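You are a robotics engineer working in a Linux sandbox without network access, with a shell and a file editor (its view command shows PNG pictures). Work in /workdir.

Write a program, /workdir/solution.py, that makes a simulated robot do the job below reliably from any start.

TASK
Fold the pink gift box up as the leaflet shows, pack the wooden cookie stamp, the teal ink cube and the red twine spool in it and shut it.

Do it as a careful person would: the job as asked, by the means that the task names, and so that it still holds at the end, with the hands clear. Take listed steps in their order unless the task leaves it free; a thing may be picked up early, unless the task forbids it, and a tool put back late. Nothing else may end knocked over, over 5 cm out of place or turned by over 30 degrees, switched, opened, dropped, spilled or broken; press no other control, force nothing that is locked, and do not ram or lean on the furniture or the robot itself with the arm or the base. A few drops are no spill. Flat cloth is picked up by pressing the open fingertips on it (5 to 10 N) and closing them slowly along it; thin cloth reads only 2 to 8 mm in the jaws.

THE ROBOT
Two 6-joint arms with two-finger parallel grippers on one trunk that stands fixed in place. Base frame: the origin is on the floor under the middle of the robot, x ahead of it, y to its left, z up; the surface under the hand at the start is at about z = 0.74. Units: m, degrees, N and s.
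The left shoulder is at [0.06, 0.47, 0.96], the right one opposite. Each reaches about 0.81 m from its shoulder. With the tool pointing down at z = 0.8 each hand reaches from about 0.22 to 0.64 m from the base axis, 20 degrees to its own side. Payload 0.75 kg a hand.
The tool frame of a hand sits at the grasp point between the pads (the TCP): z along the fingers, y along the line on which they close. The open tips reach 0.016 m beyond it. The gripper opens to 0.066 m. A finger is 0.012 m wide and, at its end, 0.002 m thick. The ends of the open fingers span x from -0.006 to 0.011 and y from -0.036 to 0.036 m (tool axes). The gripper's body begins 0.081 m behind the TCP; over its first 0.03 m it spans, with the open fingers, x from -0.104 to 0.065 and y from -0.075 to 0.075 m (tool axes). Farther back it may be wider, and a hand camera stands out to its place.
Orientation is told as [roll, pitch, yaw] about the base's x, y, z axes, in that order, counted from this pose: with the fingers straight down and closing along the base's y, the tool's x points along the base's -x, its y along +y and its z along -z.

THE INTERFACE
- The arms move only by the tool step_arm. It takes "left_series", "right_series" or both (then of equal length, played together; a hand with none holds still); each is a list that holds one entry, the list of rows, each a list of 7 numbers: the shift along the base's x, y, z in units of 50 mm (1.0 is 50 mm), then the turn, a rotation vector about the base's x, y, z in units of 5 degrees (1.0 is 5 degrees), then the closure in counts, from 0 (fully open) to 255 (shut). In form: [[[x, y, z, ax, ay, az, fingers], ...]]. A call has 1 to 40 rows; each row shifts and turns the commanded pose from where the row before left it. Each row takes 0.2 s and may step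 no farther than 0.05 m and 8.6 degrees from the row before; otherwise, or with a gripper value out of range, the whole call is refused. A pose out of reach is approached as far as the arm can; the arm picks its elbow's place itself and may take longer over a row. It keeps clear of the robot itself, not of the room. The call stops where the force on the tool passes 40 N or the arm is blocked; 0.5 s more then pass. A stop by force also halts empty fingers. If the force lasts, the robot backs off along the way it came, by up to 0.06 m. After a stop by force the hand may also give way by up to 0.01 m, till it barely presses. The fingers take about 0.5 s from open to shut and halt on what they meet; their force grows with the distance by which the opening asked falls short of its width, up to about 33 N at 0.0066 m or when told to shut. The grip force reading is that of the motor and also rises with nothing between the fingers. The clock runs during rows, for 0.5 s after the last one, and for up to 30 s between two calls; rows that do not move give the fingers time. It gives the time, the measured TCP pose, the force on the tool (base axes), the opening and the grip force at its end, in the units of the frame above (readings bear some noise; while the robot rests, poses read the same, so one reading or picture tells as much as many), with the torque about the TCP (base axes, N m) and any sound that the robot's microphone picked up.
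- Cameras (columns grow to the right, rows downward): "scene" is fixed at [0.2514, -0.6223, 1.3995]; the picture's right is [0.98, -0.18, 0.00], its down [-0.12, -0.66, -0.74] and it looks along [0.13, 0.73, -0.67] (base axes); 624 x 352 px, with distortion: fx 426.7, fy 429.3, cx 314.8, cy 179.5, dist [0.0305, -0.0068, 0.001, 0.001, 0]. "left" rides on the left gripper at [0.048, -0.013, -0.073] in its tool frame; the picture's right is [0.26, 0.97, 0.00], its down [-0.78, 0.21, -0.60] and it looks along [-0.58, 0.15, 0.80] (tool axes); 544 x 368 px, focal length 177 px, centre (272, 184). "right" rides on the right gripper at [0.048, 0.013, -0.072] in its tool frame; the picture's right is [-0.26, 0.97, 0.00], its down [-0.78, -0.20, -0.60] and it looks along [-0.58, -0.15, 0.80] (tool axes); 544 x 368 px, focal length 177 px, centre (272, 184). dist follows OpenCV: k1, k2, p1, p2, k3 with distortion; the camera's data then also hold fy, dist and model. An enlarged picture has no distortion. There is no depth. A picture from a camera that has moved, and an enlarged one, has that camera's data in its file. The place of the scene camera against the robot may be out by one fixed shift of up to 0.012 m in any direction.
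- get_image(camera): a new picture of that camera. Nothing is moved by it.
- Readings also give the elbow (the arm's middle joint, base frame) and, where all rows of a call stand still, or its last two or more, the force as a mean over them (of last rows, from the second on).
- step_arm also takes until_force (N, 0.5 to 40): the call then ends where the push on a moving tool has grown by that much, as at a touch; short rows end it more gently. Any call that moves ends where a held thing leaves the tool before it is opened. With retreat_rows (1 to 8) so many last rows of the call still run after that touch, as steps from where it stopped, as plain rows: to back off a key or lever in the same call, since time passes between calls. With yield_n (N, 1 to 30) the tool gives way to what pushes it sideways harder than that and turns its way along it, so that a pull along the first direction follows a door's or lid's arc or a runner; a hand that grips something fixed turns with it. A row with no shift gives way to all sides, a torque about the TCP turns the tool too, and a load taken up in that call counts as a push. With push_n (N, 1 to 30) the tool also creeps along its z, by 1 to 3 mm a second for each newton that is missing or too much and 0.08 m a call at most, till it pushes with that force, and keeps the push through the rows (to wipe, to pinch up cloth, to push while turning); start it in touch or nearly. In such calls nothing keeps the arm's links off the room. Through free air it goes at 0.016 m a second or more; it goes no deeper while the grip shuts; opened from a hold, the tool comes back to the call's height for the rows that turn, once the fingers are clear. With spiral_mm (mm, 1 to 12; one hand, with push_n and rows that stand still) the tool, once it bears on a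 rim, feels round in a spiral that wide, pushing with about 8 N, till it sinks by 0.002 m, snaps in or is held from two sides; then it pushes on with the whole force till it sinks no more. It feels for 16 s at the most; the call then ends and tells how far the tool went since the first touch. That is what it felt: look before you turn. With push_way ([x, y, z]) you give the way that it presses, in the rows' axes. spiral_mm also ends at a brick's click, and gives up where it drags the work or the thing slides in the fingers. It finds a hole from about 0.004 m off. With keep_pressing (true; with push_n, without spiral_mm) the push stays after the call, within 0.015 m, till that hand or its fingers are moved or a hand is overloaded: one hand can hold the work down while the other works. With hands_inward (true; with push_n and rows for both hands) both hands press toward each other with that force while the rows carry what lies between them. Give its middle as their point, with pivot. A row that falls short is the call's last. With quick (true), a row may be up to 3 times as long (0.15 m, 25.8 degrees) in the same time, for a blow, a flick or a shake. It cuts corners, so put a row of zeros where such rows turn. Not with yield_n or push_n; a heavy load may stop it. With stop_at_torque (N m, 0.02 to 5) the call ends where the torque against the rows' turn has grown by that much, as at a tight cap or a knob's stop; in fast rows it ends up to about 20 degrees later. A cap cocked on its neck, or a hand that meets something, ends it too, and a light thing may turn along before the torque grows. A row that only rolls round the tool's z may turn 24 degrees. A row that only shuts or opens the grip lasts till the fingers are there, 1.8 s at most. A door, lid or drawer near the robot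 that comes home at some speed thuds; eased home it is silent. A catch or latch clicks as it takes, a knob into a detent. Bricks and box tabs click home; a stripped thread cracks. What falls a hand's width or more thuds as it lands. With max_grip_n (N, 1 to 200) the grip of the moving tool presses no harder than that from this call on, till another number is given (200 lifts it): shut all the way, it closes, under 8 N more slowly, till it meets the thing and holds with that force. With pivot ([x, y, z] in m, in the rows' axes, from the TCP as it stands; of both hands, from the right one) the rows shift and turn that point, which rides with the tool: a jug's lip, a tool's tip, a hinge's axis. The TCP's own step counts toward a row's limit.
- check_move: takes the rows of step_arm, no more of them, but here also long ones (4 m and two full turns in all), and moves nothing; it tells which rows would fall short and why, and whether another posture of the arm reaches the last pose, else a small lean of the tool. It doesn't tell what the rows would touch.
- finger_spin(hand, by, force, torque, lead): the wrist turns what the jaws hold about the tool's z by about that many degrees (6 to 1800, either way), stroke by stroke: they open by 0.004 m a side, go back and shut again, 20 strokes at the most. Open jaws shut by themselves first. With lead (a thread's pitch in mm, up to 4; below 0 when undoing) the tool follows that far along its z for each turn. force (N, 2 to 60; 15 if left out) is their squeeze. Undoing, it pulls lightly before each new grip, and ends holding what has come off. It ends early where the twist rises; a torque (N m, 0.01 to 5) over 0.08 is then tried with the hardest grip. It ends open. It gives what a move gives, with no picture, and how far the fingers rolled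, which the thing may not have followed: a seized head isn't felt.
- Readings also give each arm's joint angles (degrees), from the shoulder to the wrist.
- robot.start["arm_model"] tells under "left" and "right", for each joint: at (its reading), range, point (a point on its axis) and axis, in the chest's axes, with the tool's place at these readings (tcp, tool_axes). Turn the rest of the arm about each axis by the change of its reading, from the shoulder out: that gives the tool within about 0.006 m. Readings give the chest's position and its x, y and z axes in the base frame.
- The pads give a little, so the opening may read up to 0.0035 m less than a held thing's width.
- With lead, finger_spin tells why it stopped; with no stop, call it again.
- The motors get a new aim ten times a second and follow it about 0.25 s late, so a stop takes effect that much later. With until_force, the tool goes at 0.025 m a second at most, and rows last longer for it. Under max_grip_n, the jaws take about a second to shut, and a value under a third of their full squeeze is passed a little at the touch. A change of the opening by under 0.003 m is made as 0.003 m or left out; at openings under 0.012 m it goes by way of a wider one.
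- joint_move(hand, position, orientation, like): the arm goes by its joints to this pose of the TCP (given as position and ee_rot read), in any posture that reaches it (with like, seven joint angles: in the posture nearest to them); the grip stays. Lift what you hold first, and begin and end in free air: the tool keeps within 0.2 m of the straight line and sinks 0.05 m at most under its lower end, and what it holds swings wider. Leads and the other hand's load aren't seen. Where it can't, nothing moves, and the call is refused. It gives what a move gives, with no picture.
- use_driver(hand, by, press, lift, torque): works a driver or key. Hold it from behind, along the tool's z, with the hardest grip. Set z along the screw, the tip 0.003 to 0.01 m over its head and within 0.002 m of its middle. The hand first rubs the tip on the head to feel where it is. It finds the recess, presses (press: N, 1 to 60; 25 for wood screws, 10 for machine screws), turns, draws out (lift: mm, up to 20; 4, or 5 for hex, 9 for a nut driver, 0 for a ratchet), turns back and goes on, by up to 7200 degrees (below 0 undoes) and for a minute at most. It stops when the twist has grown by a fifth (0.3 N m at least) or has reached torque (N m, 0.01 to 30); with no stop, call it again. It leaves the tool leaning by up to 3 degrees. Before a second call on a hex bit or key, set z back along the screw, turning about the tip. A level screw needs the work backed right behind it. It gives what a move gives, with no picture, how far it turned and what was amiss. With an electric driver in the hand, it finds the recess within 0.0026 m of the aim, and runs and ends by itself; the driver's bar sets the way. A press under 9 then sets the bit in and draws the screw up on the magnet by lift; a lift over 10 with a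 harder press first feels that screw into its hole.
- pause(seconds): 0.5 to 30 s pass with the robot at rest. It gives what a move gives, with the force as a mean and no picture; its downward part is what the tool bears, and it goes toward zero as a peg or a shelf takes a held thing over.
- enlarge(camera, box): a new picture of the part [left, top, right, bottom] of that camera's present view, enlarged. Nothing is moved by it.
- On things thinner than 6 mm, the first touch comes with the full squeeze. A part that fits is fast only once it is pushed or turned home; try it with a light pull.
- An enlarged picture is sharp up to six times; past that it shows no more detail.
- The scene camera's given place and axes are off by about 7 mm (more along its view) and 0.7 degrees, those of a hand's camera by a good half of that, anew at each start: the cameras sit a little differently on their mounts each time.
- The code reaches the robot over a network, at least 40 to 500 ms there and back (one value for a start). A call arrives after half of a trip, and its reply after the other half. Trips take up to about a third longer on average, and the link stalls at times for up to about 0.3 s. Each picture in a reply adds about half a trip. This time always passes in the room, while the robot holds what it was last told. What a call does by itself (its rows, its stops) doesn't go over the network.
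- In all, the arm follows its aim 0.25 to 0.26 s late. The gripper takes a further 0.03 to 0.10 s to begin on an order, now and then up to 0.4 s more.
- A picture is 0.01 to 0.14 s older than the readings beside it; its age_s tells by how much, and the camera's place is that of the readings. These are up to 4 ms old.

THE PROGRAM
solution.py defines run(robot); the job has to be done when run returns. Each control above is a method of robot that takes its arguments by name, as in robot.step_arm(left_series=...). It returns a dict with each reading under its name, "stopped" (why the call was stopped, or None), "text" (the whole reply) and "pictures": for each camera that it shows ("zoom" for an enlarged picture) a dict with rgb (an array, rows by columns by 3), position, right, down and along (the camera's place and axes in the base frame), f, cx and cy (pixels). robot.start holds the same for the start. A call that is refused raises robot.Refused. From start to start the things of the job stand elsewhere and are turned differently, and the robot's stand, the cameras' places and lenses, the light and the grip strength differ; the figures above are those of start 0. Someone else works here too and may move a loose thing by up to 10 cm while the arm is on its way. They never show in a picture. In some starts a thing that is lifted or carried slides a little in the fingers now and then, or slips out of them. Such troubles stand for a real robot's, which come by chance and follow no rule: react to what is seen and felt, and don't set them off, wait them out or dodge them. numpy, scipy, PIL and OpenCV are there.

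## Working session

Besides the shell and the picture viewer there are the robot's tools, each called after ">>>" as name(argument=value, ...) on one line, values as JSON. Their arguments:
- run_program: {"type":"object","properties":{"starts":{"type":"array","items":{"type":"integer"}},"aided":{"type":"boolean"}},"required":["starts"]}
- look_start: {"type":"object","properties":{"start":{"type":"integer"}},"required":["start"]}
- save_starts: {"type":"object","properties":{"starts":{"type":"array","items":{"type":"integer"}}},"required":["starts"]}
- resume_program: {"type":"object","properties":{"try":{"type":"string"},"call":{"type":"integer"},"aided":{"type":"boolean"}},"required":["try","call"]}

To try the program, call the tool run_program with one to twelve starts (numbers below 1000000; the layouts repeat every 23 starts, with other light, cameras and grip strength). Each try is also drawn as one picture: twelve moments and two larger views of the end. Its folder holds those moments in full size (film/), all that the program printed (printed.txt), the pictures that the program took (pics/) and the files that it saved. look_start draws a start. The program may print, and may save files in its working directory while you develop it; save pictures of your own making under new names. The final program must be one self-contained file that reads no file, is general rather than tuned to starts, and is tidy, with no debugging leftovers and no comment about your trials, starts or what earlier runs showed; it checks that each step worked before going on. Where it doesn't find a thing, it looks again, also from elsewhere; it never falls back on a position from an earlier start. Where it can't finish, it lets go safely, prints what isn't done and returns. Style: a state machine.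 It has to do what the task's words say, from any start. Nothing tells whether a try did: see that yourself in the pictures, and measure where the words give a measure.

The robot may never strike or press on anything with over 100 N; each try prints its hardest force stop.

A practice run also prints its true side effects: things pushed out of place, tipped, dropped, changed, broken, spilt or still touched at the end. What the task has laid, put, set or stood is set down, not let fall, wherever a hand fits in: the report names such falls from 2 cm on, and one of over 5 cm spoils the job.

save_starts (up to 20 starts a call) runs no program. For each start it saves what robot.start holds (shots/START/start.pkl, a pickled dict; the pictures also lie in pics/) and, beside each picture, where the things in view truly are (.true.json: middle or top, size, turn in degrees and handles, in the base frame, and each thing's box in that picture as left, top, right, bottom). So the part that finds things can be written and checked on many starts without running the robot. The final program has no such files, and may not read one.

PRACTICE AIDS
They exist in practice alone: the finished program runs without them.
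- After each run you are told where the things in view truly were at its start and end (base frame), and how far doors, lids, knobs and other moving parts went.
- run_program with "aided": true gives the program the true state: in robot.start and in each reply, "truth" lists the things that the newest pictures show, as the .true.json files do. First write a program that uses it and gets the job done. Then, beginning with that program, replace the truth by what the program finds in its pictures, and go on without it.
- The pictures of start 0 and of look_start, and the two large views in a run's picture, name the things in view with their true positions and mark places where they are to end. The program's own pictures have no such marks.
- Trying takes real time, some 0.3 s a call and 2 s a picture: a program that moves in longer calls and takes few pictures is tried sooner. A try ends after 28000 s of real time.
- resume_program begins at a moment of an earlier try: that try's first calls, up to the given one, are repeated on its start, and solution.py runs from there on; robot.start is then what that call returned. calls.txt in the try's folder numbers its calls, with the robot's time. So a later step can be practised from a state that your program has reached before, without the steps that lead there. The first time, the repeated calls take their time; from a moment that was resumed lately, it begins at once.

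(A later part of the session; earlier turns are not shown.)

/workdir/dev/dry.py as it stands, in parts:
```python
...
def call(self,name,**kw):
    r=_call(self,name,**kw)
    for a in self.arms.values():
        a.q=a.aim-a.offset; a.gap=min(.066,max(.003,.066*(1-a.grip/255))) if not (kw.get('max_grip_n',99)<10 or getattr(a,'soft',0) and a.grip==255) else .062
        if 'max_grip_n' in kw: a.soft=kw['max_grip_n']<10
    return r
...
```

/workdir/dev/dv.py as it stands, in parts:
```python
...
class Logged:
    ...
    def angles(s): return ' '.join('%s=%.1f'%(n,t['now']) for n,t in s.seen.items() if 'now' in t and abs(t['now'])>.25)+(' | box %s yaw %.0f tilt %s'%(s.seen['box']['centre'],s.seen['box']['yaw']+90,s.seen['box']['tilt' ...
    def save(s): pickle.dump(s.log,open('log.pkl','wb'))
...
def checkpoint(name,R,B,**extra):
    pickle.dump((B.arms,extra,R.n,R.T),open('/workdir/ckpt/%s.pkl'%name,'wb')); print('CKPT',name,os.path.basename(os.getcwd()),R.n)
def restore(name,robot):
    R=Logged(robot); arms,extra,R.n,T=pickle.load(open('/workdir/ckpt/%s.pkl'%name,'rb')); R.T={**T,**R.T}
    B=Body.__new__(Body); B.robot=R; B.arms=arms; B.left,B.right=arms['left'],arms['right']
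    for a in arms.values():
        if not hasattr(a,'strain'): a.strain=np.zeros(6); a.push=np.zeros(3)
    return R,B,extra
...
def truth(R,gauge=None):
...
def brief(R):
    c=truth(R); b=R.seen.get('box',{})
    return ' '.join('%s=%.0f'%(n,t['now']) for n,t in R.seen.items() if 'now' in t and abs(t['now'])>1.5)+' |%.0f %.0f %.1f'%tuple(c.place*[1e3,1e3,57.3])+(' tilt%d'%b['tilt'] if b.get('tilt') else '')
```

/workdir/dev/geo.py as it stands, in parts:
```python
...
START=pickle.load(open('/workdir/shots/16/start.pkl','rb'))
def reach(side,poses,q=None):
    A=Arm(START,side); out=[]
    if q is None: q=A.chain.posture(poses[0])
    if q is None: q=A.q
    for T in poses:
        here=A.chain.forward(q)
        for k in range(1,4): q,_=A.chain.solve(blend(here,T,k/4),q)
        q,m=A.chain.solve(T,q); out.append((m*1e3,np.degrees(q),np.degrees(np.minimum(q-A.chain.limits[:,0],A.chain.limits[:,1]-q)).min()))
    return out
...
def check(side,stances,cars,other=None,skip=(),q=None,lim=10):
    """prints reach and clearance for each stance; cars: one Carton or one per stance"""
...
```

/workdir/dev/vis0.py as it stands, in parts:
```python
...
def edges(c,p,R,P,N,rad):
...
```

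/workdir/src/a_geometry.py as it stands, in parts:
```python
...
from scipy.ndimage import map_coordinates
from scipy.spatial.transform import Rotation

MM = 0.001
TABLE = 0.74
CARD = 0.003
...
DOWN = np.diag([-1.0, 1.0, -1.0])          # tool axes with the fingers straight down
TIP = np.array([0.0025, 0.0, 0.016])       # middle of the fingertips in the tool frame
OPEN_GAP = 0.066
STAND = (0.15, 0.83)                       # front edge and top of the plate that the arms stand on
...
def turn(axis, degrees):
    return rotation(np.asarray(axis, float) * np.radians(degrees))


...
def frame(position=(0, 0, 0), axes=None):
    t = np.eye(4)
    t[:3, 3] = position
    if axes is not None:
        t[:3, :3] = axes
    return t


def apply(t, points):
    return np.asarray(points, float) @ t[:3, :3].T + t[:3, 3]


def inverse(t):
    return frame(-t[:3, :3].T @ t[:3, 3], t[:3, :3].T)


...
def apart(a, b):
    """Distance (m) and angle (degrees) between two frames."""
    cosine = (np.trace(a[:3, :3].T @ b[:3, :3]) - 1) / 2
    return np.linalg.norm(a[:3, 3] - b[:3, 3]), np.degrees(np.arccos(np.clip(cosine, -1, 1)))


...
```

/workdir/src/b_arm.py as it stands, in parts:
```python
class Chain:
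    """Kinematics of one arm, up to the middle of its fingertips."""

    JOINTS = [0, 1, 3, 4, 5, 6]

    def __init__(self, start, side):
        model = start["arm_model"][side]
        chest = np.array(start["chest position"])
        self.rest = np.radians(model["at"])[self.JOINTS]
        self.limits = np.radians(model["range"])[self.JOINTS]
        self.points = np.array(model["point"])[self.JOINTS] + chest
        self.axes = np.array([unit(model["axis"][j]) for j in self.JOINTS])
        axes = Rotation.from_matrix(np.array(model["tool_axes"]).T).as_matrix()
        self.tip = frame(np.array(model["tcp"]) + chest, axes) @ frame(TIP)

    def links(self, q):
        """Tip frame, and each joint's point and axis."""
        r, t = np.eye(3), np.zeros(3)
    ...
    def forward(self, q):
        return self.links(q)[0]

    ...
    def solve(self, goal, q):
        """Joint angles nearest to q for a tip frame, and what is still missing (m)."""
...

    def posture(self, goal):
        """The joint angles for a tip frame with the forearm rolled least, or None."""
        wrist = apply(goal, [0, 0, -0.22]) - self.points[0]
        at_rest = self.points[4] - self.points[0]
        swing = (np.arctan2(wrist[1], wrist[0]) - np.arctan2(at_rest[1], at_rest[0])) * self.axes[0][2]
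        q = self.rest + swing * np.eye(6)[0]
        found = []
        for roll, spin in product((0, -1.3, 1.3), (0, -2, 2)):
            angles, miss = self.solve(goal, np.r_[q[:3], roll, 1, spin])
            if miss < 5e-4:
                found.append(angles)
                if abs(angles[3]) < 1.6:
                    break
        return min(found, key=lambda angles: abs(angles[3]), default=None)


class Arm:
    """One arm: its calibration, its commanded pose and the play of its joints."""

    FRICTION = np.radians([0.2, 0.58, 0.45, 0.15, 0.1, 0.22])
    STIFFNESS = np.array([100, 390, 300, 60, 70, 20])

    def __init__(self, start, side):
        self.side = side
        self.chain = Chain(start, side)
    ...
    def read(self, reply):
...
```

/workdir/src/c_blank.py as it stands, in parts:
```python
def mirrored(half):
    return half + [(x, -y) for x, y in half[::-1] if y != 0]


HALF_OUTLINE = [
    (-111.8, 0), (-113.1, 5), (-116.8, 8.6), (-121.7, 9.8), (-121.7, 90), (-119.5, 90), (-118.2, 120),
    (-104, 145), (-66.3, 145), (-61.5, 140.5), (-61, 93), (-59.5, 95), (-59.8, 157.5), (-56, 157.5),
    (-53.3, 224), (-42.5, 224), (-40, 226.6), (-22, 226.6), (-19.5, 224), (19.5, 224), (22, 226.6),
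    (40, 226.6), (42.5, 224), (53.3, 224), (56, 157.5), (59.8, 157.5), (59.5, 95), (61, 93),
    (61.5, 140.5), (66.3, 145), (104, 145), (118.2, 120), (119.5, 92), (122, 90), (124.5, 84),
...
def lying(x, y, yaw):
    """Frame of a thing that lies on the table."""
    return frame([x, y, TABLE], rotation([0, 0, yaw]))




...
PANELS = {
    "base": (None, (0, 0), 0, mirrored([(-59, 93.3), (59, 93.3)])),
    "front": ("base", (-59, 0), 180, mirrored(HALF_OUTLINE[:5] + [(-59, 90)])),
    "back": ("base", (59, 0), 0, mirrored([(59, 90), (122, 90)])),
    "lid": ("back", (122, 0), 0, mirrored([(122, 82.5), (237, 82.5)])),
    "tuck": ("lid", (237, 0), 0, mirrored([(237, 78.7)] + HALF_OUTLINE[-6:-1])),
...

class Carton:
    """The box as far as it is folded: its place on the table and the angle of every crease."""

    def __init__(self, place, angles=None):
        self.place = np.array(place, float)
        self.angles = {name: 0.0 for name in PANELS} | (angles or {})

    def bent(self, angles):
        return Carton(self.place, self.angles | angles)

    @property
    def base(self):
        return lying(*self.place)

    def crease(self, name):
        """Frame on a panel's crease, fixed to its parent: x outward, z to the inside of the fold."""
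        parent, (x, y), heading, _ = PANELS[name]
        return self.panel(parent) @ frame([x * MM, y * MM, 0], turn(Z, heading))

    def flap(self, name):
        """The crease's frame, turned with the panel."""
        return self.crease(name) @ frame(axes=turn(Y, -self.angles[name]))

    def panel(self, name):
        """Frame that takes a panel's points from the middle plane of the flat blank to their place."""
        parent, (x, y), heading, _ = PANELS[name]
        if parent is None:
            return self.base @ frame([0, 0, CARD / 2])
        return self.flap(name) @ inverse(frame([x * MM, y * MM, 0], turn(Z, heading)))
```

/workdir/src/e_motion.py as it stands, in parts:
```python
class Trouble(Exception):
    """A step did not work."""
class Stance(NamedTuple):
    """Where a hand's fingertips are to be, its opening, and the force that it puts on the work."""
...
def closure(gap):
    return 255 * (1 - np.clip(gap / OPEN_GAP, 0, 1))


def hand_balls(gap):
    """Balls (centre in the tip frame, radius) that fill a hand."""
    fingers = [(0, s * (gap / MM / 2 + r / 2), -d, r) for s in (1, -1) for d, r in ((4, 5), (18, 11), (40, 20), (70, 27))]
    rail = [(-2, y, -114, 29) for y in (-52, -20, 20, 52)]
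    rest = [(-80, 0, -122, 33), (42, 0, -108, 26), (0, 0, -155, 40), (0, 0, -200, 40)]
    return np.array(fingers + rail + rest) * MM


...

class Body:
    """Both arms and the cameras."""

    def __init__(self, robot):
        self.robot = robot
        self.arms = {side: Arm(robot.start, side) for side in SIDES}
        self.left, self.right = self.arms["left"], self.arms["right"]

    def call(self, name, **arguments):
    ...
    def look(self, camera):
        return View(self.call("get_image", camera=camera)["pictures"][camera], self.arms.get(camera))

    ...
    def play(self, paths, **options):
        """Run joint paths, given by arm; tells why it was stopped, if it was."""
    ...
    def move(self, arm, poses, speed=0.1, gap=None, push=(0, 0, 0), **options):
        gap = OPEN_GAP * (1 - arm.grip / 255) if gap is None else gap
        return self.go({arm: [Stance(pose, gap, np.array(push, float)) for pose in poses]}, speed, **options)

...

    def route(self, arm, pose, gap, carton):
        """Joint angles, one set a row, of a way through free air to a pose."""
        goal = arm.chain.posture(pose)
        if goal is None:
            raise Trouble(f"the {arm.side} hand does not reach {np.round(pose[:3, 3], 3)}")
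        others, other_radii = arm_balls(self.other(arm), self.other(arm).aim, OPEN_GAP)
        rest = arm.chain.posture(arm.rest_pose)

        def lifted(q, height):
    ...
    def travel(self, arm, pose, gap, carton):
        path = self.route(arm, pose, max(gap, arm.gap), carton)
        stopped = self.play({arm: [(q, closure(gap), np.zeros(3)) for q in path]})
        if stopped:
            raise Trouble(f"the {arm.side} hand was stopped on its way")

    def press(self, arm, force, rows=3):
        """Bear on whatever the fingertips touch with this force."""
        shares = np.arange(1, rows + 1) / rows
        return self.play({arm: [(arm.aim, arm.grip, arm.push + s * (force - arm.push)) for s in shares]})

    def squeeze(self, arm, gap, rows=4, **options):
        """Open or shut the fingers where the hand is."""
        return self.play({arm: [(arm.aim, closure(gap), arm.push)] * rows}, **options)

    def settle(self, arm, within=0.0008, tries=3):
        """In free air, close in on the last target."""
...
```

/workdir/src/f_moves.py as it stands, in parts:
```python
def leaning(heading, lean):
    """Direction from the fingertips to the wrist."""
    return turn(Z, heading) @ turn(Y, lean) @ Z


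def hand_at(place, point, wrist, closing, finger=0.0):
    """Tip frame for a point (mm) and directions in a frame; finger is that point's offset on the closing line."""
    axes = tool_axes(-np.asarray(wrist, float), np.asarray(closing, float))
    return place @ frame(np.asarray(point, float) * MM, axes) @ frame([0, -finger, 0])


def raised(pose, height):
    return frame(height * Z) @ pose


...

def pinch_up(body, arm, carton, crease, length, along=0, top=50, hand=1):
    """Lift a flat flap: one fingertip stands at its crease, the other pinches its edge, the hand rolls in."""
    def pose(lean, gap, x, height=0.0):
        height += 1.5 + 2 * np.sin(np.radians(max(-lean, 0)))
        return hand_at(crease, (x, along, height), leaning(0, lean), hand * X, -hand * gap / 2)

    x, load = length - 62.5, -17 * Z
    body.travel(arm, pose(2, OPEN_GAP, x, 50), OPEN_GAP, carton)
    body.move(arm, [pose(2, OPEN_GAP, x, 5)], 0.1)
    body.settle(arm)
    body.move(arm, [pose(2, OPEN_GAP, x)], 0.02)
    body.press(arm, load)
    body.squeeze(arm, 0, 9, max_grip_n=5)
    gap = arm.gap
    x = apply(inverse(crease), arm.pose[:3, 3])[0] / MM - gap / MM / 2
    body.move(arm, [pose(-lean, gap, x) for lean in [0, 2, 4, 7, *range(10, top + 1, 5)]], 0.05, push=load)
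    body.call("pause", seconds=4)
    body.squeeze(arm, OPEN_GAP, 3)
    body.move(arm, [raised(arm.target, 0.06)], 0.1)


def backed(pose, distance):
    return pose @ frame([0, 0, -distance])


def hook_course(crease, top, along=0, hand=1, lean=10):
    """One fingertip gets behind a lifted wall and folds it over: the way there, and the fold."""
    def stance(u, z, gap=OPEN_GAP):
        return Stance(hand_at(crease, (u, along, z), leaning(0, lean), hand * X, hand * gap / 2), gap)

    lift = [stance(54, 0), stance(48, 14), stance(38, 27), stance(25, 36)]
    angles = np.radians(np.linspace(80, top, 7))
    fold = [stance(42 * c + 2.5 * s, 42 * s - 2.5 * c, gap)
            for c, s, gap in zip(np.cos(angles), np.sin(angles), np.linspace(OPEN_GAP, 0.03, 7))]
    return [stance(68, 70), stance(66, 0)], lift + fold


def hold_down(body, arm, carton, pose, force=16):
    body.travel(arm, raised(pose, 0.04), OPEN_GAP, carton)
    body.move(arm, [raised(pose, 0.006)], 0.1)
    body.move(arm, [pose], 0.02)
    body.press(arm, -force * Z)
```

```bash
cd /workdir
python3 - <<'E'
s=open('/workdir/src/f_moves.py').read()
a=s.index('def pinch_up'); b=s.index('def backed')
s=s[:a]+'''def pinch_up(body, arm, carton, name, length, along=0, roll=22, hand=1):
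    """Lift a flap a little: one fingertip stands at its crease, the other pinches its edge, the hand rolls in."""
    crease = carton.crease(name)

    def pose(lean, gap, x, height=0.0):
        height += 1.5 + 2 * np.sin(np.radians(max(-lean, 0)))
        return hand_at(crease, (x, along, height), leaning(0, lean), hand * X, -hand * gap / 2)

    x, load = max(length * np.cos(np.radians(carton.angles[name])) - 63.3, -5), -24 * Z
    body.travel(arm, pose(2, OPEN_GAP, x, 45), OPEN_GAP, carton)
    body.move(arm, [pose(2, OPEN_GAP, x + 3, 25), pose(2, OPEN_GAP, x + 1, 5)], 0.08)
    body.move(arm, [pose(2, OPEN_GAP, x, 5)])
    body.settle(arm)
    body.move(arm, [pose(2, OPEN_GAP, x)], 0.02)
    body.press(arm, load)
    body.squeeze(arm, 0, 6, max_grip_n=6)
    gap = arm.gap
    x = apply(inverse(crease), arm.pose[:3, 3])[0] / MM - gap / MM / 2
    body.move(arm, [pose(-lean, gap, x) for lean in (0, 2, *np.linspace(4, roll, 6))], 0.05, push=load)
    body.call("pause", seconds=3)
    held = arm.gap > 0.04
    body.squeeze(arm, OPEN_GAP, 3)
    body.move(arm, [raised(arm.target, 0.003), raised(pose(0, OPEN_GAP, x + 4), 0.045)], 0.1)
    return held


'''+s[b:]
a=s.index('def hook_course'); b=s.index('def hold_down')
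s=s[:a]+'''def hook_course(crease, rest, top, along=0, hand=1, lean=10):
    """One fingertip gets behind a lifted wall and folds it over: the way there, and the fold."""
    def stance(u, z, gap=OPEN_GAP):
        return Stance(hand_at(crease, (u, along, z), leaning(0, lean), hand * X, hand * gap / 2), gap)

    def lifting(angle, radius):
        """The wall's edge keeps its place on the pad, where it could not slide."""
        edge = radius * leaning(0, 90 - angle) - overlap * leaning(0, lean)
        return stance(edge[0], edge[2])

    def behind(angle, gap):
        u, _, z = turn(Y, -angle) @ [42, 0, -2.5]
        return stance(u, z, gap)

    overlap = 60 * np.sin(np.radians(rest)) - 2
    lift = [lifting(angle, 62) for angle in np.linspace(rest, 80, 6)]
    fold = [behind(*pair) for pair in zip(np.linspace(85, top, 7), np.linspace(OPEN_GAP, 0.03, 7))]
    return [stance(69, 50), stance(67, 2)], lift + fold


'''+s[b:]
open('/workdir/src/f_moves.py','w').write(s)
E
cat > solution.py <<'E'
import sys; sys.path.insert(0,'/workdir/dev')
from dv import *
def run(robot):
    R,B,E=restore('e6',robot); G,sc=E['G'],E['sc']
    def see(t):
        B.look('scene'); print(t,brief(R)); return truth(R,G)
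    try:
        L,Rt=B.left,B.right
        car=see('start')
        for k in range(2): car=see(('pinch',pinch_up(B,L,car,'front',62.7,along=-15,hand=-1)))
        hold_down(B,Rt,car,hand_at(car.base,(0,-130,3),leaning(-90,35),-X),20)
        a,b=hook_course(car.crease('front'),car.angles['front'],152,along=-5,hand=-1)
        B.travel(L,a[0].pose,OPEN_GAP,car); B.go({L:a[1:]},.08)
        for part in (b[:3],b[3:6],b[6:]):
            B.go({L:part},.04); see((L.force,(L.pose-L.target)[:3,3]*1e3))
        B.call('pause',seconds=6); print(brief(R))
        B.go({L:b[6:-1][::-1]},.08); B.move(L,[raised(L.target,.08)]); car=see('released')
        B.move(Rt,[raised(Rt.target,.05)]); B.travel(Rt,Rt.rest_pose,OPEN_GAP,car); car=see('free')
        checkpoint('e7',R,B,G=G,sc=sc)
        for k in range(2): car=see(('pinch',pinch_up(B,L,car.bent({'right inner':0}),'right inner',61,along=-10,hand=-1)))
        for k in range(2): car=see(('pinch',pinch_up(B,L,car.bent({'left inner':0}),'left inner',61,along=10,hand=1)))
        checkpoint('e8',R,B,G=G,sc=sc)
    finally: R.save()
E
python3 dev/dry.py | cut -c1-100 | tail -3
```

```text
('pinch', True)  |363 216 -14.0
('pinch', True)  |363 216 -14.0
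dry ok 0.7s rows 348
```

>>> resume_program(try="020_start16", call=92, aided=true)

```text
start 16: the program ran to its end; ended at 349 s after 99 calls; force stops 0; side effects: none; picture: runs/025_start16/film.png
truly, at the start (base frame, m): pink gift box middle [0.382, 0.183, 0.741], turned -91.0 degrees; wooden cookie stamp middle [0.462, -0.18, 0.753], turned 105.0 degrees; pink gift box inside top [0.386, 0.183, 0.743], turned -91.0 degrees; teal ink cube middle [0.389, -0.199, 0.753], turned 105.0 degrees; red twine spool middle [0.317, -0.219, 0.753], turned 105.0 degrees; pink gift box front wall middle [0.292, 0.184, 0.741], turned to 0.0 degrees (shut 90.0, open 0.0); narrow kit tray middle [0.389, -0.199, 0.745], turned 105.0 degrees; pink gift box right front ear middle [0.292, 0.068, 0.741], turned to -0.0 degrees (shut 90.0, open 0.0); pink gift box right outer wall middle [0.381, 0.058, 0.741], turned to -0.0 degrees (shut 90.0, open 0.0); pink gift box right wall top middle [0.38, 0.023, 0.741], turned to 0.0 degrees (shut 90.0, open 0.0); pink gift box back wall middle [0.473, 0.182, 0.741], turned to -0.0 degrees (shut 90.0, open 0.0); pink gift box left front ear middle [0.294, 0.3, 0.741], turned to -0.0 degrees (shut 90.0, open 0.0); pink gift box right inner wall middle [0.38, -0.011, 0.741], turned to 0.0 degrees (shut 90.0, open 0.0); pink gift box right back ear middle [0.47, 0.066, 0.741], turned to 0.0 degrees (shut 90.0, open 0.0); pink gift box left outer wall middle [0.383, 0.308, 0.741], turned to -0.0 degrees (shut 90.0, open 0.0); pink gift box left wall top middle [0.384, 0.343, 0.741], turned to 0.0 degrees (shut 90.0, open 0.0)
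truly, at the end (base frame, m): pink gift box middle [0.347, 0.235, 0.742], turned -95.0 degrees; wooden cookie stamp middle [0.462, -0.18, 0.753], turned 105.0 degrees; pink gift box inside top [0.351, 0.235, 0.743], turned -95.0 degrees; teal ink cube middle [0.389, -0.199, 0.753], turned 105.0 degrees; red twine spool middle [0.317, -0.219, 0.753], turned 105.0 degrees; pink gift box left inner wall middle [0.365, 0.428, 0.748], turned to 11.4 degrees (shut 90.0, open 0.0); pink gift box left wall top middle [0.362, 0.395, 0.742], turned to -0.1 degrees (shut 90.0, open 0.0); pink gift box left outer wall middle [0.359, 0.36, 0.742], turned to 0.0 degrees (shut 90.0, open 0.0); pink gift box left front ear middle [0.293, 0.357, 0.771], turned to -1.0 degrees (shut 90.0, open 0.0); pink gift box left back ear middle [0.431, 0.344, 0.768], turned to -0.9 degrees (shut 90.0, open 0.0); pink gift box left lid wing middle [0.467, 0.329, 0.851], turned to 16.4 degrees (shut 90.0, open 0.0); pink gift box front wall middle [0.283, 0.241, 0.772], turned to 79.8 degrees (shut 90.0, open 0.0); pink gift box back wall middle [0.421, 0.229, 0.769], turned to 61.2 degrees (shut 90.0, open 0.0); pink gift box lid middle [0.463, 0.225, 0.847], turned to 0.4 degrees (shut 90.0, open 0.0); pink gift box tuck flap middle [0.504, 0.221, 0.922], turned to 0.1 degrees (shut 90.0, open 0.0); narrow kit tray middle [0.389, -0.199, 0.745], turned 105.0 degrees
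truly, parts that move: pink gift box front wall turns from 90 (shut) to 0 (open) degrees: 0 at the start, 0 to 137.4 on the way, 79.8 at the end; pink gift box right front ear turns from 90 (shut) to 0 (open) degrees: -0 at the start, -26.9 to 0.5 on the way, -11.2 at the end; pink gift box right outer wall turns from 90 (shut) to 0 (open) degrees: -0 at the start, -1 to 2.2 on the way, -0 at the end; pink gift box right wall top turns from 90 (shut) to 0 (open) degrees: 0 at the start, -0.2 to 12 on the way, 0.5 at the end; pink gift box back wall turns from 90 (shut) to 0 (open) degrees: -0 at the start, -0 to 78.4 on the way, 61.2 at the end; pink gift box left front ear turns from 90 (shut) to 0 (open) degrees: -0 at the start, -3.8 to 1.2 on the way, -1 at the end; pink gift box right inner wall turns from 90 (shut) to 0 (open) degrees: 0 at the start, -0.1 to 12.8 on the way, -0.1 at the end; pink gift box right back ear turns from 90 (shut) to 0 (open) degrees: 0 at the start, -1.2 to 0 on the way, -1.2 at the end
start Llid_wing=14 back=78 |363 217 -14.0
('pinch', True) front=8 back=78 Llid_wing=14 |364 216 -13.9
('pinch', True) front=13 back=77 Llid_wing=14 |365 215 -13.8
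(array([-5.6,  0.7, -7.9]), array([-6.87,  0.93, -3.79])) Router=2 front=31 back=77 |365 216 -13.9 tilt2
(array([-9.8,  6.6,  2.6]), array([-5.77,  1.78, -2.58])) front=73 back=77 |369 216 -14.8
(array([-8.9,  4.6,  7.4]), array([-5.08, -0.  , -0.81])) front=136 Rfront_ear=-27 back=77 |371 215 -15.6
front=137 Rfront_ear=-25 back=77 Lfront_ear=-4 |375 214 -16.9
released Rfront_ear=-11 front=80 back=77 |375 214 -16.9
free front=80 back=76 Llid_wing=14 Rfront_ear=-11 |372 211 -16.8
CKPT e7 025_start16 138
('pinch', False) Rfront_ear=-11 front=80 back=71 |344 235 -4.5
('pinch', True) Rfront_ear=-11 front=80 back=70 |346 236 -5.3
('pinch', True) Linner=7 Llid_wing=16 front=80 back=61 |347 236 -5.4
('pinch', True) Linner=11 Llid_wing=16 front=80 back=61 |347 235 -5.3
CKPT e8 025_start16 191
```

```bash
cd /workdir
cat >> src/f_moves.py <<'E'


def sideways(side, heading, lean):
    """Wrist direction and a closing direction in the plane of the lean, with the big camera to the front."""
    s = 1 if side == "left" else -1
    return leaning(s * heading, lean), turn(Z, s * heading - s * 90) @ -Y


def ear_course(carton, side, end, top=138):
    """The shut fingertips get behind an ear and swing it in: the way there, the push and the way back."""
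    name = f"{side} {end} ear"
    crease = inverse(carton.base) @ carton.crease(name)
    up = np.sign(crease[2, 1])
    headings, leans = ((65, 120), (52, 45)) if end == "back" else ((125, 110), (45, 42))

    def stance(angle, behind, out=0):
        share = np.clip(angle / top, 0, 1)
        wrist, closing = sideways(side, *[a + share * (b - a) for a, b in (headings, leans)])
        point = apply(crease, turn(Y, -angle) @ np.array([38, 7 * up, -behind]) * MM) / MM
        return Stance(hand_at(carton.base, point + out * wrist, wrist, closing), 0)

    start = carton.angles[name]
    thick = (7, 5) if end == "back" else (7, 12)
    push = [stance(a, np.interp(a, (0, top), thick)) for a in np.linspace(start, top, 8)]
    return [stance(start, 20, 50), stance(start, 20)], push, [stance(top - 20, thick[1]), stance(top - 45, 14), stance(top - 55, 20, 50)]
E
cat > tmp/g3.py <<'E'
import sys; sys.path.insert(0,'/workdir/dev')
from geo import *
car=Carton([.365,.235,np.radians(-20)],{'back':85,'lid':3,'left wing':14,'front':85})
holdR=Stance(hand_at(car.base,(0,-170,3),leaning(-115,30),-X),.066)
holdL=Stance(hand_at(car.base,(-59,35,43),leaning(90,15),-X),.003)
for side,h in(('left',holdR),('right',holdL)):
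    check('left' if side=='right' else 'right',[h],car,skip=['front','right inner','right top','right outer'])
    for end in('back','front'):
        n=f'{side} {end} ear'; print(n)
        a,b,c=ear_course(car,side,end)
        check(side,a+b+c,[car.bent({n:f}) for f in[0,0,*np.linspace(0,138,8),118,93,80]],h,skip=[('tip',n)])
        car=car.bent({n:80})
E
python3 tmp/g3.py
```

```text
0  d0.50 q[ 70  48  79 -27  27  24] finger/table:9
left back ear
0  d0.57 q[  0  61  49  35 107 133] 
1  d0.55 q[  2  58  62  35  98 129] 
2  d0.53 q[  1  56  67  35  96 127] 
3  d0.50 q[  0  50  79  38  87 127] 
4  d0.47 q[ -1  44  89  42  79 128] 
5  d0.43 q[ -1  39  99  46  72 128] rail/left wing:7 finger/left wing:9
6  d0.40 q[ -1  35 108  52  64 129] finger/left wing:1 rail/left wing:3
7  d0.37 q[  0  32 115  59  57 129] finger/left wing:7 cam/left wing:9
8  d0.35 q[  2  29 120  67  50 129] cam/left wing:1
9  d0.33 q[  6  27 124  76  44 130] cam/left wing:0
10  d0.35 q[  2  29 120  67  50 129] cam/left wing:1
11  d0.38 q[ -1  33 112  56  60 129] finger/left wing:5 rail/left wing:8
12  d0.41 q[ -7  32 105  47  70 132] 
left front ear
0  d0.24 q[-23  12 144  62  52 119] 
1  d0.24 q[-14  20 144  76  46 110] 
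2  d0.25 q[-12  20 142  75  46 112] 
3  d0.27 q[-11  21 139  72  47 116] 
4  d0.28 q[ -9  22 136  70  47 119] 
5  d0.29 q[ -6  22 133  69  47 122] 
6  d0.30 q[ -4  23 132  67  47 124] 
7  d0.30 q[ -1  23 131  67  47 125] 
8  d0.30 q[  0  23 131  66  47 126] finger/left front ear:7
9  d0.30 q[  2  22 131  66  46 126] finger/left front ear:2 finger/front:3 tip/front:9
10  d0.30 q[  0  23 131  66  47 126] finger/left front ear:7
11  d0.30 q[ -2  23 131  66  47 125] 
12  d0.30 q[-11  16 130  56  54 130] 
0  d0.31 q[ 24  14 129  25  37  73] 
right back ear
0  d0.50 q[ 44  46  81  73  39 164] 
1  d0.52 q[ 47  54  71  72  37 168] 
2  d0.52 q[ 49  53  73  73  36 167] 
3  d0.50 q[ 52  50  79  79  26 167] 
4  d0.49 q[ 56  48  81  83  17 171] 
5 MISS62 d0.50 q[ 60  48  80  76   8 175] finger/right wing:7 rail/right wing:7
6 MISS531 d0.51 q[ 64  49  77  -6   4 175] 
7 MISS768 d0.52 q[ 67  52  72 -44  12 175] 
8 MISS801 d0.54 q[ 69  56  63 -44  22 175] cam/right wing:4
9 MISS811 d0.57 q[ 70  61  51 -42  33 175] cam/right wing:-1
10 MISS786 d0.54 q[ 68  56  63 -43  20 175] cam/right wing:4
11 MISS753 d0.51 q[ 66  50  77 -44   7 175] 
12  d0.46 q[ 64  38  92 120  -2 151] 
right front ear
0  d0.51 q[ 86  45  77 -57  41   1] rail/stand:-1 finger/stand:2
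1  d0.53 q[ 83  53  68 -56  39  -1] rail/stand:-29 d405/stand:-1 finger/stand:7
2  d0.53 q[ 82  52  69 -57  38  -1] rail/stand:-22 d405/stand:-0
3  d0.52 q[ 80  51  72 -57  35  -4] rail/stand:-13 d405/stand:1
4  d0.52 q[ 78  51  72 -56  32  -8] rail/stand:-2 d405/stand:3
5  d0.52 q[ 76  51  71 -53  30 -13] d405/stand:9
6  d0.53 q[ 75  52  68 -48  28 -21] 
7  d0.54 q[ 74  54  64 -42  28 -29] 
8  d0.55 q[ 73  56  59 -36  29 -37] finger/right front ear:7
9  d0.56 q[ 73  59  54 -31  30 -44] finger/right front ear:2 finger/front:3 tip/front:9
10  d0.55 q[ 73  56  60 -37  29 -36] finger/right front ear:7
11  d0.53 q[ 74  53  67 -45  28 -25] 
12  d0.49 q[ 77  42  81 -52  28 -15] 
```

```bash
cd /workdir; cat > tmp/lay3.py <<'E'
import sys; sys.path.insert(0,'/workdir/dev')
from geo import *
L=pickle.load(open('dev/layouts.pkl','rb'))
pts=np.array([(x,-226) for x in range(-53,54,10)]+[(s*58,y) for s in(1,-1) for y in range(-220,-89,10)]+[(-70,-145),(75,-145)],float)*MM; pts=np.c_[pts,0*pts[:,0]]
TR={}
for s,T in L.items():
    it=[np.array(T[n]['centre'][:2]) for n in('wooden cookie stamp','teal ink cube','red twine spool') if n in T]
    if 'narrow kit tray' in T: t=T['narrow kit tray']; Tr=lying(*t['centre'][:2],np.radians(t['yaw']))
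    else: d=it[2]-it[0]; Tr=lying(*it[1],np.arctan2(d[1],d[0])-np.pi/2)
    TR[s]=Tr; I=inverse(Tr); row=[]
    for yaw in(-20,-10,0,10,20):
        best=None
        for x in np.arange(.34,.431,.01):
            last=None
            for y in np.arange(.3,-.0,-.005):
                F=lying(x,y,np.radians(yaw)); P=apply(I@F,pts)[:,:2]
                if np.linalg.norm(np.maximum(np.abs(P)-[.05,.125],0),axis=1).min()<.012: break
                last=(np.linalg.norm(apply(F,[0,-.09,0])[:2]-[.06,-.47]),x,y)
            if best is None or last<best: best=last
        row.append('%.2f@%.2f,%.2f'%best)
    print(s,' '.join(row))
pickle.dump(TR,open('dev/trays.pkl','wb'))
A=Arm(START,'left'); c=A.chain; np.set_printoptions(precision=4); P,p,a=c.links(np.zeros(6)); print(p,a,P,sep='\n')
E
python3 tmp/lay3.py
```

```text
0 0.57@0.34,0.12 0.59@0.34,0.15 0.61@0.34,0.16 0.62@0.34,0.16 0.62@0.43,0.09
1 0.56@0.34,0.11 0.56@0.34,0.11 0.54@0.43,0.02 0.54@0.41,0.01 0.52@0.37,0.01
2 0.66@0.34,0.22 0.66@0.34,0.22 0.53@0.43,0.00 0.53@0.40,0.00 0.52@0.38,0.00
3 0.46@0.34,0.00 0.53@0.34,0.07 0.62@0.34,0.17 0.67@0.34,0.21 0.67@0.34,0.21
4 0.46@0.34,0.00 0.47@0.34,0.00 0.53@0.34,0.06 0.53@0.34,0.06 0.54@0.34,0.06
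5 0.65@0.34,0.22 0.66@0.35,0.22 0.66@0.34,0.22 0.68@0.35,0.22 0.68@0.34,0.21
6 0.46@0.34,0.00 0.47@0.34,0.00 0.51@0.34,0.04 0.58@0.34,0.11 0.59@0.34,0.11
7 0.46@0.34,0.00 0.47@0.34,0.00 0.51@0.34,0.04 0.62@0.34,0.16 0.67@0.34,0.20
8 0.49@0.34,0.04 0.50@0.34,0.04 0.51@0.35,0.03 0.50@0.35,0.01 0.50@0.34,0.00
9 0.46@0.34,0.00 0.47@0.34,0.00 0.48@0.34,0.00 0.49@0.34,0.00 0.54@0.34,0.06
10 0.50@0.34,0.04 0.51@0.34,0.05 0.52@0.34,0.05 0.52@0.34,0.05 0.54@0.34,0.05
11 0.46@0.34,0.00 0.49@0.34,0.03 0.51@0.34,0.05 0.53@0.34,0.06 0.54@0.34,0.06
12 0.46@0.34,0.00 0.48@0.34,0.02 0.52@0.34,0.05 0.54@0.34,0.07 0.57@0.34,0.09
13 0.51@0.34,0.05 0.54@0.34,0.09 0.56@0.34,0.10 0.58@0.34,0.11 0.59@0.34,0.11
14 0.46@0.34,0.00 0.47@0.34,0.00 0.56@0.34,0.10 0.63@0.34,0.17 0.64@0.34,0.17
15 0.56@0.34,0.12 0.60@0.34,0.16 0.61@0.34,0.16 0.62@0.34,0.16 0.63@0.34,0.16
16 0.52@0.34,0.07 0.54@0.34,0.08 0.55@0.34,0.09 0.56@0.34,0.09 0.57@0.34,0.09
17 0.46@0.34,0.00 0.47@0.34,0.00 0.48@0.34,0.00 0.49@0.34,0.00 0.50@0.34,0.00
18 0.51@0.34,0.06 0.51@0.34,0.06 0.52@0.41,0.00 0.51@0.37,0.01 0.50@0.34,0.00
19 0.58@0.34,0.13 0.58@0.34,0.13 0.58@0.34,0.13 0.60@0.34,0.13 0.61@0.34,0.13
[[0.06   0.4699 0.912 ]
 [0.06   0.4699 0.9601]
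 [0.1195 0.4699 1.2601]
 [0.1195 0.4699 1.4601]
 [0.1195 0.4699 1.5601]
 [0.1195 0.4699 1.6649]]
[[ 0.      0.     -1.    ]
 [-0.      1.      0.    ]
 [-0.      1.     -0.    ]
 [-0.0001 -0.     -1.    ]
 [-0.      1.      0.    ]
 [ 0.      0.0001 -1.    ]]
[[ 1.      0.0008 -0.0008  0.1219]
 [-0.0008  1.     -0.      0.4699]
 [ 0.0008  0.      1.      1.7759]
 [ 0.      0.      0.      1.    ]]
```

```bash
cd /workdir; python3 - <<'E'
s=open('/workdir/src/b_arm.py').read()
a=s.index('    def posture(self'); b=s.index('class Arm:')
s=s[:a]+'''    def postures(self, poses):
        """Joint angles along some tip frames, and how badly the arm likes them (0 at best, 1 and more at a limit)."""
        poses = np.array(poses)
        tip, points, axes = self.upright
        upper, fore = points[2] - points[1], points[4] - points[2]
        a, b = np.linalg.norm(upper), np.linalg.norm(fore)
        reach = (poses @ np.r_[apply(inverse(tip), points[4]), 1])[:, :3] - points[1]
        d = np.linalg.norm(reach, axis=1)
        swing, slope = np.arctan2(reach[:, 1], reach[:, 0]), np.arccos(reach[:, 2] / d)
        shoulder = slope - np.arccos(np.clip((a * a + d * d - b * b) / (2 * a * d), -1, 1))
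        forearm = slope + np.arccos(np.clip((b * b + d * d - a * a) / (2 * b * d), -1, 1))
        shoulder -= np.arctan2(upper[0], upper[2])
        wrist = Rotation.from_euler("ZY", np.c_[swing, forearm]).inv() * Rotation.from_matrix(
            poses[:, :3, :3] @ tip[:3, :3].T)
        q = np.c_[swing, shoulder, forearm - shoulder, wrist.as_euler("ZYZ")]
        options = []
        for flip in (0, 1):
            option = q * [1, 1, 1, 1, 1 - 2 * flip, 1] + flip * np.pi * np.array([0, 0, 0, 1, 0, 1])
            rolls = np.unwrap(option[:, [3, 5]], axis=0)
            option[:, [3, 5]] = rolls - 2 * np.pi * np.round((rolls.max(0) + rolls.min(0)) / (4 * np.pi))
            option *= axes.sum(1).round()
            slack = np.degrees(np.minimum(option - self.limits[:, 0], self.limits[:, 1] - option)).min()
            whirl = np.degrees(np.abs(np.diff(option[:, 3]))).max(initial=0)
            ease = [(0.6 - d.max()) / 0.09, (d.min() - 0.17) / 0.08, slack / 15, 1.4 - whirl / 50,
                    0.3 + np.degrees(np.abs(option[:, 4])).min() / 30]
            options.append((discomfort(ease) + 0.01 * np.abs(option[:, 3]).mean(), option))
        return min(options, key=lambda pair: pair[0])


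'''+s[b:]
s=s.replace("axes) @ frame(TIP)\n\n    def links","axes) @ frame(TIP)\n        self.upright = self.links(np.zeros(6))\n\n    def links")
s=s.replace('class Chain:','''def discomfort(margins):
    """Cost of margins that are ample at 1 and used up at 0."""
    return float((np.maximum(1 - np.array(margins), 0) ** 2).sum())


class Chain:''')
open('/workdir/src/b_arm.py','w').write(s)

s=open('/workdir/src/c_blank.py').read()
s=s.replace('mirrored(HALF_OUTLINE[:5] + [(-59, 90)])','mirrored([(-121.7, 90), (-59, 90)])')
s=s.replace('class Carton:','''def borders(corners):
    """Outward normals and distances of a convex panel's edges."""
    corners = np.array(corners) * MM
    normals = (np.roll(corners, -1, 0) - corners)[:, ::-1] * [1, -1]
    normals /= np.linalg.norm(normals, axis=1, keepdims=True)
    normals *= np.sign(((corners - corners.mean(0)) * normals).sum(1))[:, None]
    return normals, (corners * normals).sum(1)


BORDERS = {name: borders(panel[3]) for name, panel in PANELS.items()}


class Carton:''')
s=s.replace("| (angles or {})\n","| (angles or {})\n        self.frames = {}\n")
a=s.index('    def panel(self')
s=s[:a]+'''    def panel(self, name):
        """Frame that takes a panel's points from the middle plane of the flat blank to their place."""
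        parent, (x, y), heading, _ = PANELS[name]
        if parent is None:
            return self.base @ frame([0, 0, CARD / 2])
        if name not in self.frames:
            self.frames[name] = self.flap(name) @ inverse(frame([x * MM, y * MM, 0], turn(Z, heading)))
        return self.frames[name]

    def beside(self, name, points):
        """How far points lie beyond a panel's border, and how far to the inside of its middle plane."""
        local = apply(inverse(self.panel(name)), points)
        normals, distances = BORDERS[name]
        return (local[..., :2] @ normals.T - distances).max(-1), local[..., 2]
'''
open('/workdir/src/c_blank.py','w').write(s)

s=open('/workdir/src/e_motion.py').read()
a=s.index('def hand_balls'); b=s.index('class Body:')
s=s[:a]+'''def finger_size(depth):
    """Half the width, and the thickness, of a finger so many millimetres from its end."""
    return 6 + 24 * min(depth / 52, 1), 2 + 25 * min(depth / 52, 1)


def hand_balls():
    """Balls that fill a shut hand: centre in the tip frame, radius, and the way in which they open."""
    balls = []
    for depth, s, k in product((10, 20, 32, 46, 64, 84), (1, -1), (-1, 0, 1)):
        width, thickness = finger_size(depth)
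        balls.append((k * (width - thickness / 2), s * thickness / 2, -depth, thickness / 2, s))
    balls += [(x, y, -114, 18, 0) for x, y in product((-15, 11), (-59, -30, 0, 30, 59))]
    balls += [(x, y, z, 16, 0) for x, y, z in product((-91, -65), (-10, 10), (-112, -135))]
    balls += [(47, y, -108, 17, 0) for y in (-14, 14)] + [(0, 0, z, 36, 0) for z in (-150, -185, -216)]
    return np.array(balls) * [MM, MM, MM, MM, 0.5]


HAND_BALLS = hand_balls()
ARM_RADII = np.r_[HAND_BALLS[:, 3], [0.033] * 5]


def arm_balls(arm, q, gap):
    pose, joints, _ = arm.chain.links(q)
    forearm = joints[4] + np.linspace(0.15, 0.9, 5)[:, None] * (joints[2] - joints[4])
    return np.vstack([apply(pose, HAND_BALLS[:, :3] + gap * HAND_BALLS[:, 4:] * Y), forearm])


def room_left(centres, carton, touched=()):
    """Distance of points from the robot's stand and from the box's panels, but for those to be touched."""
    room = np.maximum(centres[..., 0] - STAND[0], centres[..., 2] - STAND[1])
    for name in PANELS if carton else ():
        if name not in touched:
            beyond, height = carton.beside(name, centres)
            room = np.minimum(room, np.hypot(np.maximum(beyond, 0), height) - CARD / 2)
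    return room


'''+s[b:]
a=s.index('    def route(self'); b=s.index('    def press(self')
s=s[:a]+'''    def clearances(self, arm, path, gaps, carton, touched=()):
        """For each set of joint angles, the room around the arm; the fingertips may come down to the table."""
        other = self.other(arm)
        centres = np.array([arm_balls(arm, q, gap) for q, gap in zip(path, gaps)])
        between = cdist(centres.reshape(-1, 3), arm_balls(other, other.aim, other.gap)) - ARM_RADII
        between = between.min(1).reshape(len(path), -1) - 0.012
        over_table = np.where(ARM_RADII > 0.01, centres[..., 2] - TABLE, 1)
        return (np.minimum.reduce([room_left(centres, carton, touched), between, over_table]) - ARM_RADII).min(1)

    def choose(self, arm, courses, carton, touched=()):
        """Of some courses, the one that leaves the arm most at ease, and its first joint angles."""
        rated = sorted(((*arm.chain.postures([s.pose for s in course]), course) for course in courses),
                       key=lambda entry: entry[0])
        best = (np.inf, None, None)
        for cost, path, course in rated:
            if cost >= best[0]:
                break
            room = self.clearances(arm, path, [s.gap for s in course], carton, touched).min()
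            best = min(best, (cost + discomfort([room / 0.01]), path[0], course), key=lambda entry: entry[0])
        self.cost = best[0]
        return best[2], arm.chain.solve(best[2][0].pose, best[1])[0]

    def route(self, arm, goal, gap, carton):
        """Joint angles, one set a row, of a way through free air to the goal's joint angles."""
        def lifted(q, height):
            here = arm.chain.forward(q)
            return arm.chain.solve(frame(height * Z) @ here @ frame([0, 0, -height / 3]), q)[0]

        def rows(corners):
            path = [corners[0]]
            for a, b in zip(corners, corners[1:]):
                frames = [arm.chain.forward(a + s * (b - a)) for s in np.linspace(0, 1, 7)]
                distance, angle = 6 * np.max([apart(*pair) for pair in zip(frames, frames[1:])], 0)
                count = int(np.ceil(max(distance / 0.035, angle / 7, np.degrees(np.abs(b - a).max()) / 10)))
                path += [a + (b - a) * (k + 1) / count for k in range(count)]
            return path

        rest = arm.chain.postures([arm.rest_pose])[1][0]
        heights = sorted(product((0, 0.06, 0.14), repeat=2), key=sum)
        best = (-1, None)
        for via, (first, last) in product(([], [rest]), heights):
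            path = rows([arm.aim, lifted(arm.aim, first), *via, lifted(goal, last), goal]) + [goal]
            room = self.clearances(arm, path, [gap] * len(path), carton)
            above = [apply(arm.chain.forward(q), [0, 0, 0])[2] - TABLE for q in path]
            room = np.minimum(room, above)
            best = max(best, (room.min() - min(0.015, room[0], room[-1]), path), key=lambda pair: pair[0])
            if best[0] > -0.002:
                break
        return best[1][1:]

    def travel(self, arm, courses, carton, touched=()):
        """Go through free air to the beginning of the best of some courses, and give that course."""
        course, goal = self.choose(arm, courses, carton, touched)
        if apart(arm.chain.forward(goal), course[0].pose)[0] > 0.002:
            raise Trouble(f"the {arm.side} hand does not reach {np.round(course[0].pose[:3, 3], 3)}")
        path = self.route(arm, goal, max(course[0].gap, arm.gap), carton)
        if self.play({arm: [(q, closure(course[0].gap), np.zeros(3)) for q in path]}):
            raise Trouble(f"the {arm.side} hand was stopped on its way")
        return course

    def park(self, arm, carton):
        self.travel(arm, [[Stance(arm.rest_pose, OPEN_GAP)]], carton)

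'''+s[b:]
open('/workdir/src/e_motion.py','w').write(s)
s=open('/workdir/src/a_geometry.py').read()
s=s.replace('from scipy.spatial.transform','from scipy.spatial.distance import cdist\nfrom scipy.spatial.transform'); open('/workdir/src/a_geometry.py','w').write(s)

s=open('/workdir/src/f_moves.py').read()
s=s.replace("body.travel(arm, pose(2, OPEN_GAP, x, 45), OPEN_GAP, carton)","body.travel(arm, [[Stance(pose(2, OPEN_GAP, x, 45), OPEN_GAP)]], carton)")
s=s.replace("body.travel(arm, raised(pose, 0.04), OPEN_GAP, carton)","body.travel(arm, [[Stance(raised(pose, 0.04), OPEN_GAP)]], carton)")
s=s[:s.index('def sideways')]+'''def hand_axes(heading, lean, roll):
    """Tool axes for a hand that leans toward a heading; at no roll the fingers close in the plane of the lean."""
    return turn(Z, heading) @ turn(Y, lean) @ turn(Z, roll - 90) @ DOWN


FINGER_EDGES = np.array([(k * finger_size(d)[0], s * finger_size(d)[1], -d)
                         for d in range(0, 60, 2) for k in (-1, 0, 1) for s in (-1, 1)]) * MM


def against(carton, name, point, axes):
    """The shut hand's tip frame over a point (mm) of a flap, with the fingers just touching its outer face."""
    flap = carton.flap(name)
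    pose = frame(apply(flap, np.array([*point, 0]) * MM), carton.base[:3, :3] @ axes)
    beyond, height = carton.beside(name, apply(pose, FINGER_EDGES))
    return frame(-flap[:3, 2] * (height[beyond < 0].max() + CARD / 2)) @ pose


def ear_courses(carton, side, end, top=138):
    """The shut fingertips get behind an ear, swing it in (to the ninth stance) and let it come back."""
    name, s = f"{side} {end} ear", 1 if side == "left" else -1
    point = (38, 7 * np.sign(carton.crease(name)[2, 1]))
    angles = [*np.linspace(carton.angles[name], top, 7), top - 25, top - 55]
    states = [carton.bent({name: angle}) for angle in angles]
    choices = {"back": ((60, 75, 90), (100, 115, 130), (42, 50), (30, 40, 50)),
               "front": ((80, 100, 120), (90, 105, 120), (20, 35, 48), (20, 35, 48))}[end]
    for h0, h1, l0, l1, roll in product(*choices, (0, 90, 180, 270)):
        poses = [against(state, name, point, hand_axes(s * (h0 + k * (h1 - h0)), l0 + k * (l1 - l0), roll))
                 for state, k in zip(states, np.clip(np.array(angles) / top, 0, 1))]
        first, last = (frame(-0.012 * states[k].flap(name)[:3, 2]) @ poses[k] for k in (0, -1))
        yield [Stance(pose, 0) for pose in (backed(first, 0.05), first, *poses, backed(last, 0.05))]


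def grip_courses(carton, side, along):
    """The fingers come down on the front wall, one on each side."""
    s = 1 if side == "left" else -1
    for lean, hand in product((10, 0, 20, 30, 40), (1, -1)):
        pose = hand_at(carton.flap("front"), (41, -s * along, 0), [np.cos(np.radians(lean)), -s * np.sin(np.radians(lean)), 0], hand * Z)
        yield [Stance(backed(pose, 0.05), 0.04), Stance(pose, 0.04)]
'''
open('/workdir/src/f_moves.py','w').write(s)
s=open('/workdir/dev/geo.py').read()
s=s.replace("A.chain.posture(poses[0])","A.chain.postures(poses)[1][0]")
s+='''
class _R:
    start=START
def dry_body(): return Body(_R())
def put(B,arm,st):
    arm.aim=arm.chain.solve(st.pose,arm.chain.postures([st.pose])[1][0])[0]; arm.gap=st.gap
def describe(car,T):
    A=car.base[:3,:3].T@T[:3,:3]; w=-A[:,2]; h=np.degrees(np.arctan2(w[1],w[0])); l=np.degrees(np.arccos(w[2])); r=hand_axes(h,l,0).T@A
    return 'h%.0f l%.0f r%.0f'%(h,l,-np.degrees(np.arctan2(r[1,0],r[0,0])))
def report(B,arm,courses,car,touched=(),idx=(1,-2)):
    t=time.time(); c,q=B.choose(arm,courses,car,touched); cost,P=arm.chain.postures([s.pose for s in c]); room=B.clearances(arm,P,[s.gap for s in c],car,touched)
    d=[np.linalg.norm(np.subtract(*arm.chain.links(x)[1][[4,1]])) for x in P]
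    return c,'cost %.2f %s d%.2f pitch%.0f room%.0f (%.1fs)'%(B.cost,'>'.join(describe(car,c[i].pose) for i in idx),max(d),np.degrees(np.abs(P[:,4])).min(),room.min()*1e3,time.time()-t)
'''
open('/workdir/dev/geo.py','w').write(s)
s=open('/workdir/dev/dv.py').read()
s=s.replace("        if not hasattr(a,'strain')","        a.chain.upright=a.chain.links(np.zeros(6))\n        if not hasattr(a,'strain')")
open('/workdir/dev/dv.py','w').write(s)
E
cat > tmp/g3.py <<'E'
import sys; sys.path.insert(0,'/workdir/dev')
from geo import *
B=dry_body()
for a in B.arms.values():
    q=np.radians([30,20,100,40,50,-60]); print(np.degrees(a.chain.postures([a.chain.forward(q)])[1]))
for place in [(.35,.22,-20),(.36,.22,-10),(.34,.13,-10),(.35,.13,0),(.35,.06,0),(.40,.0,10)]:
    car=Carton(np.array(place)*[1,1,np.pi/180],{'back':85,'lid':3,'left wing':14,'front':85,'left front ear':80,'left back ear':80}); print(place)
    put(B,B.right,Stance(B.right.rest_pose,.066))
    c,t=report(B,B.left,grip_courses(car,'left',35),car,['front'],(1,)); print('  hold',t); put(B,B.left,c[-1])
    for end in('back','front'):
        n=f'right {end} ear'
        c,t=report(B,B.right,ear_courses(car,'right',end),car,[n],(1,8)); print('  ',n,t)
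        car=car.bent({n:80})
E
python3 tmp/g3.py
```

```text
[[ 29.99  20.01  99.99  40.    50.   -60.  ]]
[[ 30.    19.99 100.02  40.01  49.99 -60.01]]
(0.35, 0.22, -20)
  hold cost 0.00 h180 l5 r-0 d0.30 pitch31 room38 (0.0s)
   right back ear cost 0.86 h-90 l42 r180>h-100 l50 r180 d0.52 pitch1 room4 (0.4s)
   right front ear cost 0.22 h-80 l35 r-0>h-90 l48 r-0 d0.52 pitch7 room10 (0.6s)
(0.36, 0.22, -10)
  hold cost 0.00 h180 l5 r-0 d0.31 pitch32 room38 (0.0s)
   right back ear cost 0.31 h-90 l50 r180>h-100 l50 r180 d0.54 pitch11 room7 (0.4s)
   right front ear cost 0.08 h-80 l35 r-0>h-90 l48 r-0 d0.53 pitch15 room10 (0.5s)
(0.34, 0.13, -10)
  hold cost 0.00 h180 l5 r-0 d0.36 pitch38 room38 (0.0s)
   right back ear cost 0.19 h-90 l50 r180>h-100 l50 r180 d0.45 pitch12 room7 (0.5s)
   right front ear cost 0.00 h-120 l20 r-90>h-90 l35 r-90 d0.47 pitch20 room13 (0.5s)
(0.35, 0.13, 0)
  hold cost 0.00 h116 l11 r-117 d0.34 pitch29 room29 (0.0s)
   right back ear cost 0.11 h-90 l50 r180>h-100 l50 r180 d0.49 pitch22 room7 (0.5s)
   right front ear cost 0.00 h-100 l20 r90>h-90 l35 r90 d0.48 pitch28 room13 (0.5s)
(0.35, 0.06, 0)
  hold cost 0.00 h116 l11 r-117 d0.40 pitch35 room29 (0.0s)
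   right back ear cost 0.03 h-90 l50 r90>h-115 l50 r90 d0.45 pitch17 room10 (0.5s)
   right front ear cost 0.01 h-100 l20 r90>h-90 l35 r90 d0.43 pitch23 room13 (0.5s)
(0.4, 0.0, 10)
  hold cost 0.00 h116 l11 r63 d0.48 pitch45 room29 (0.0s)
   right back ear cost 0.02 h-90 l50 r90>h-115 l50 r90 d0.52 pitch29 room10 (0.4s)
   right front ear cost 0.00 h-120 l20 r0>h-105 l20 r0 d0.45 pitch22 room10 (0.5s)
```

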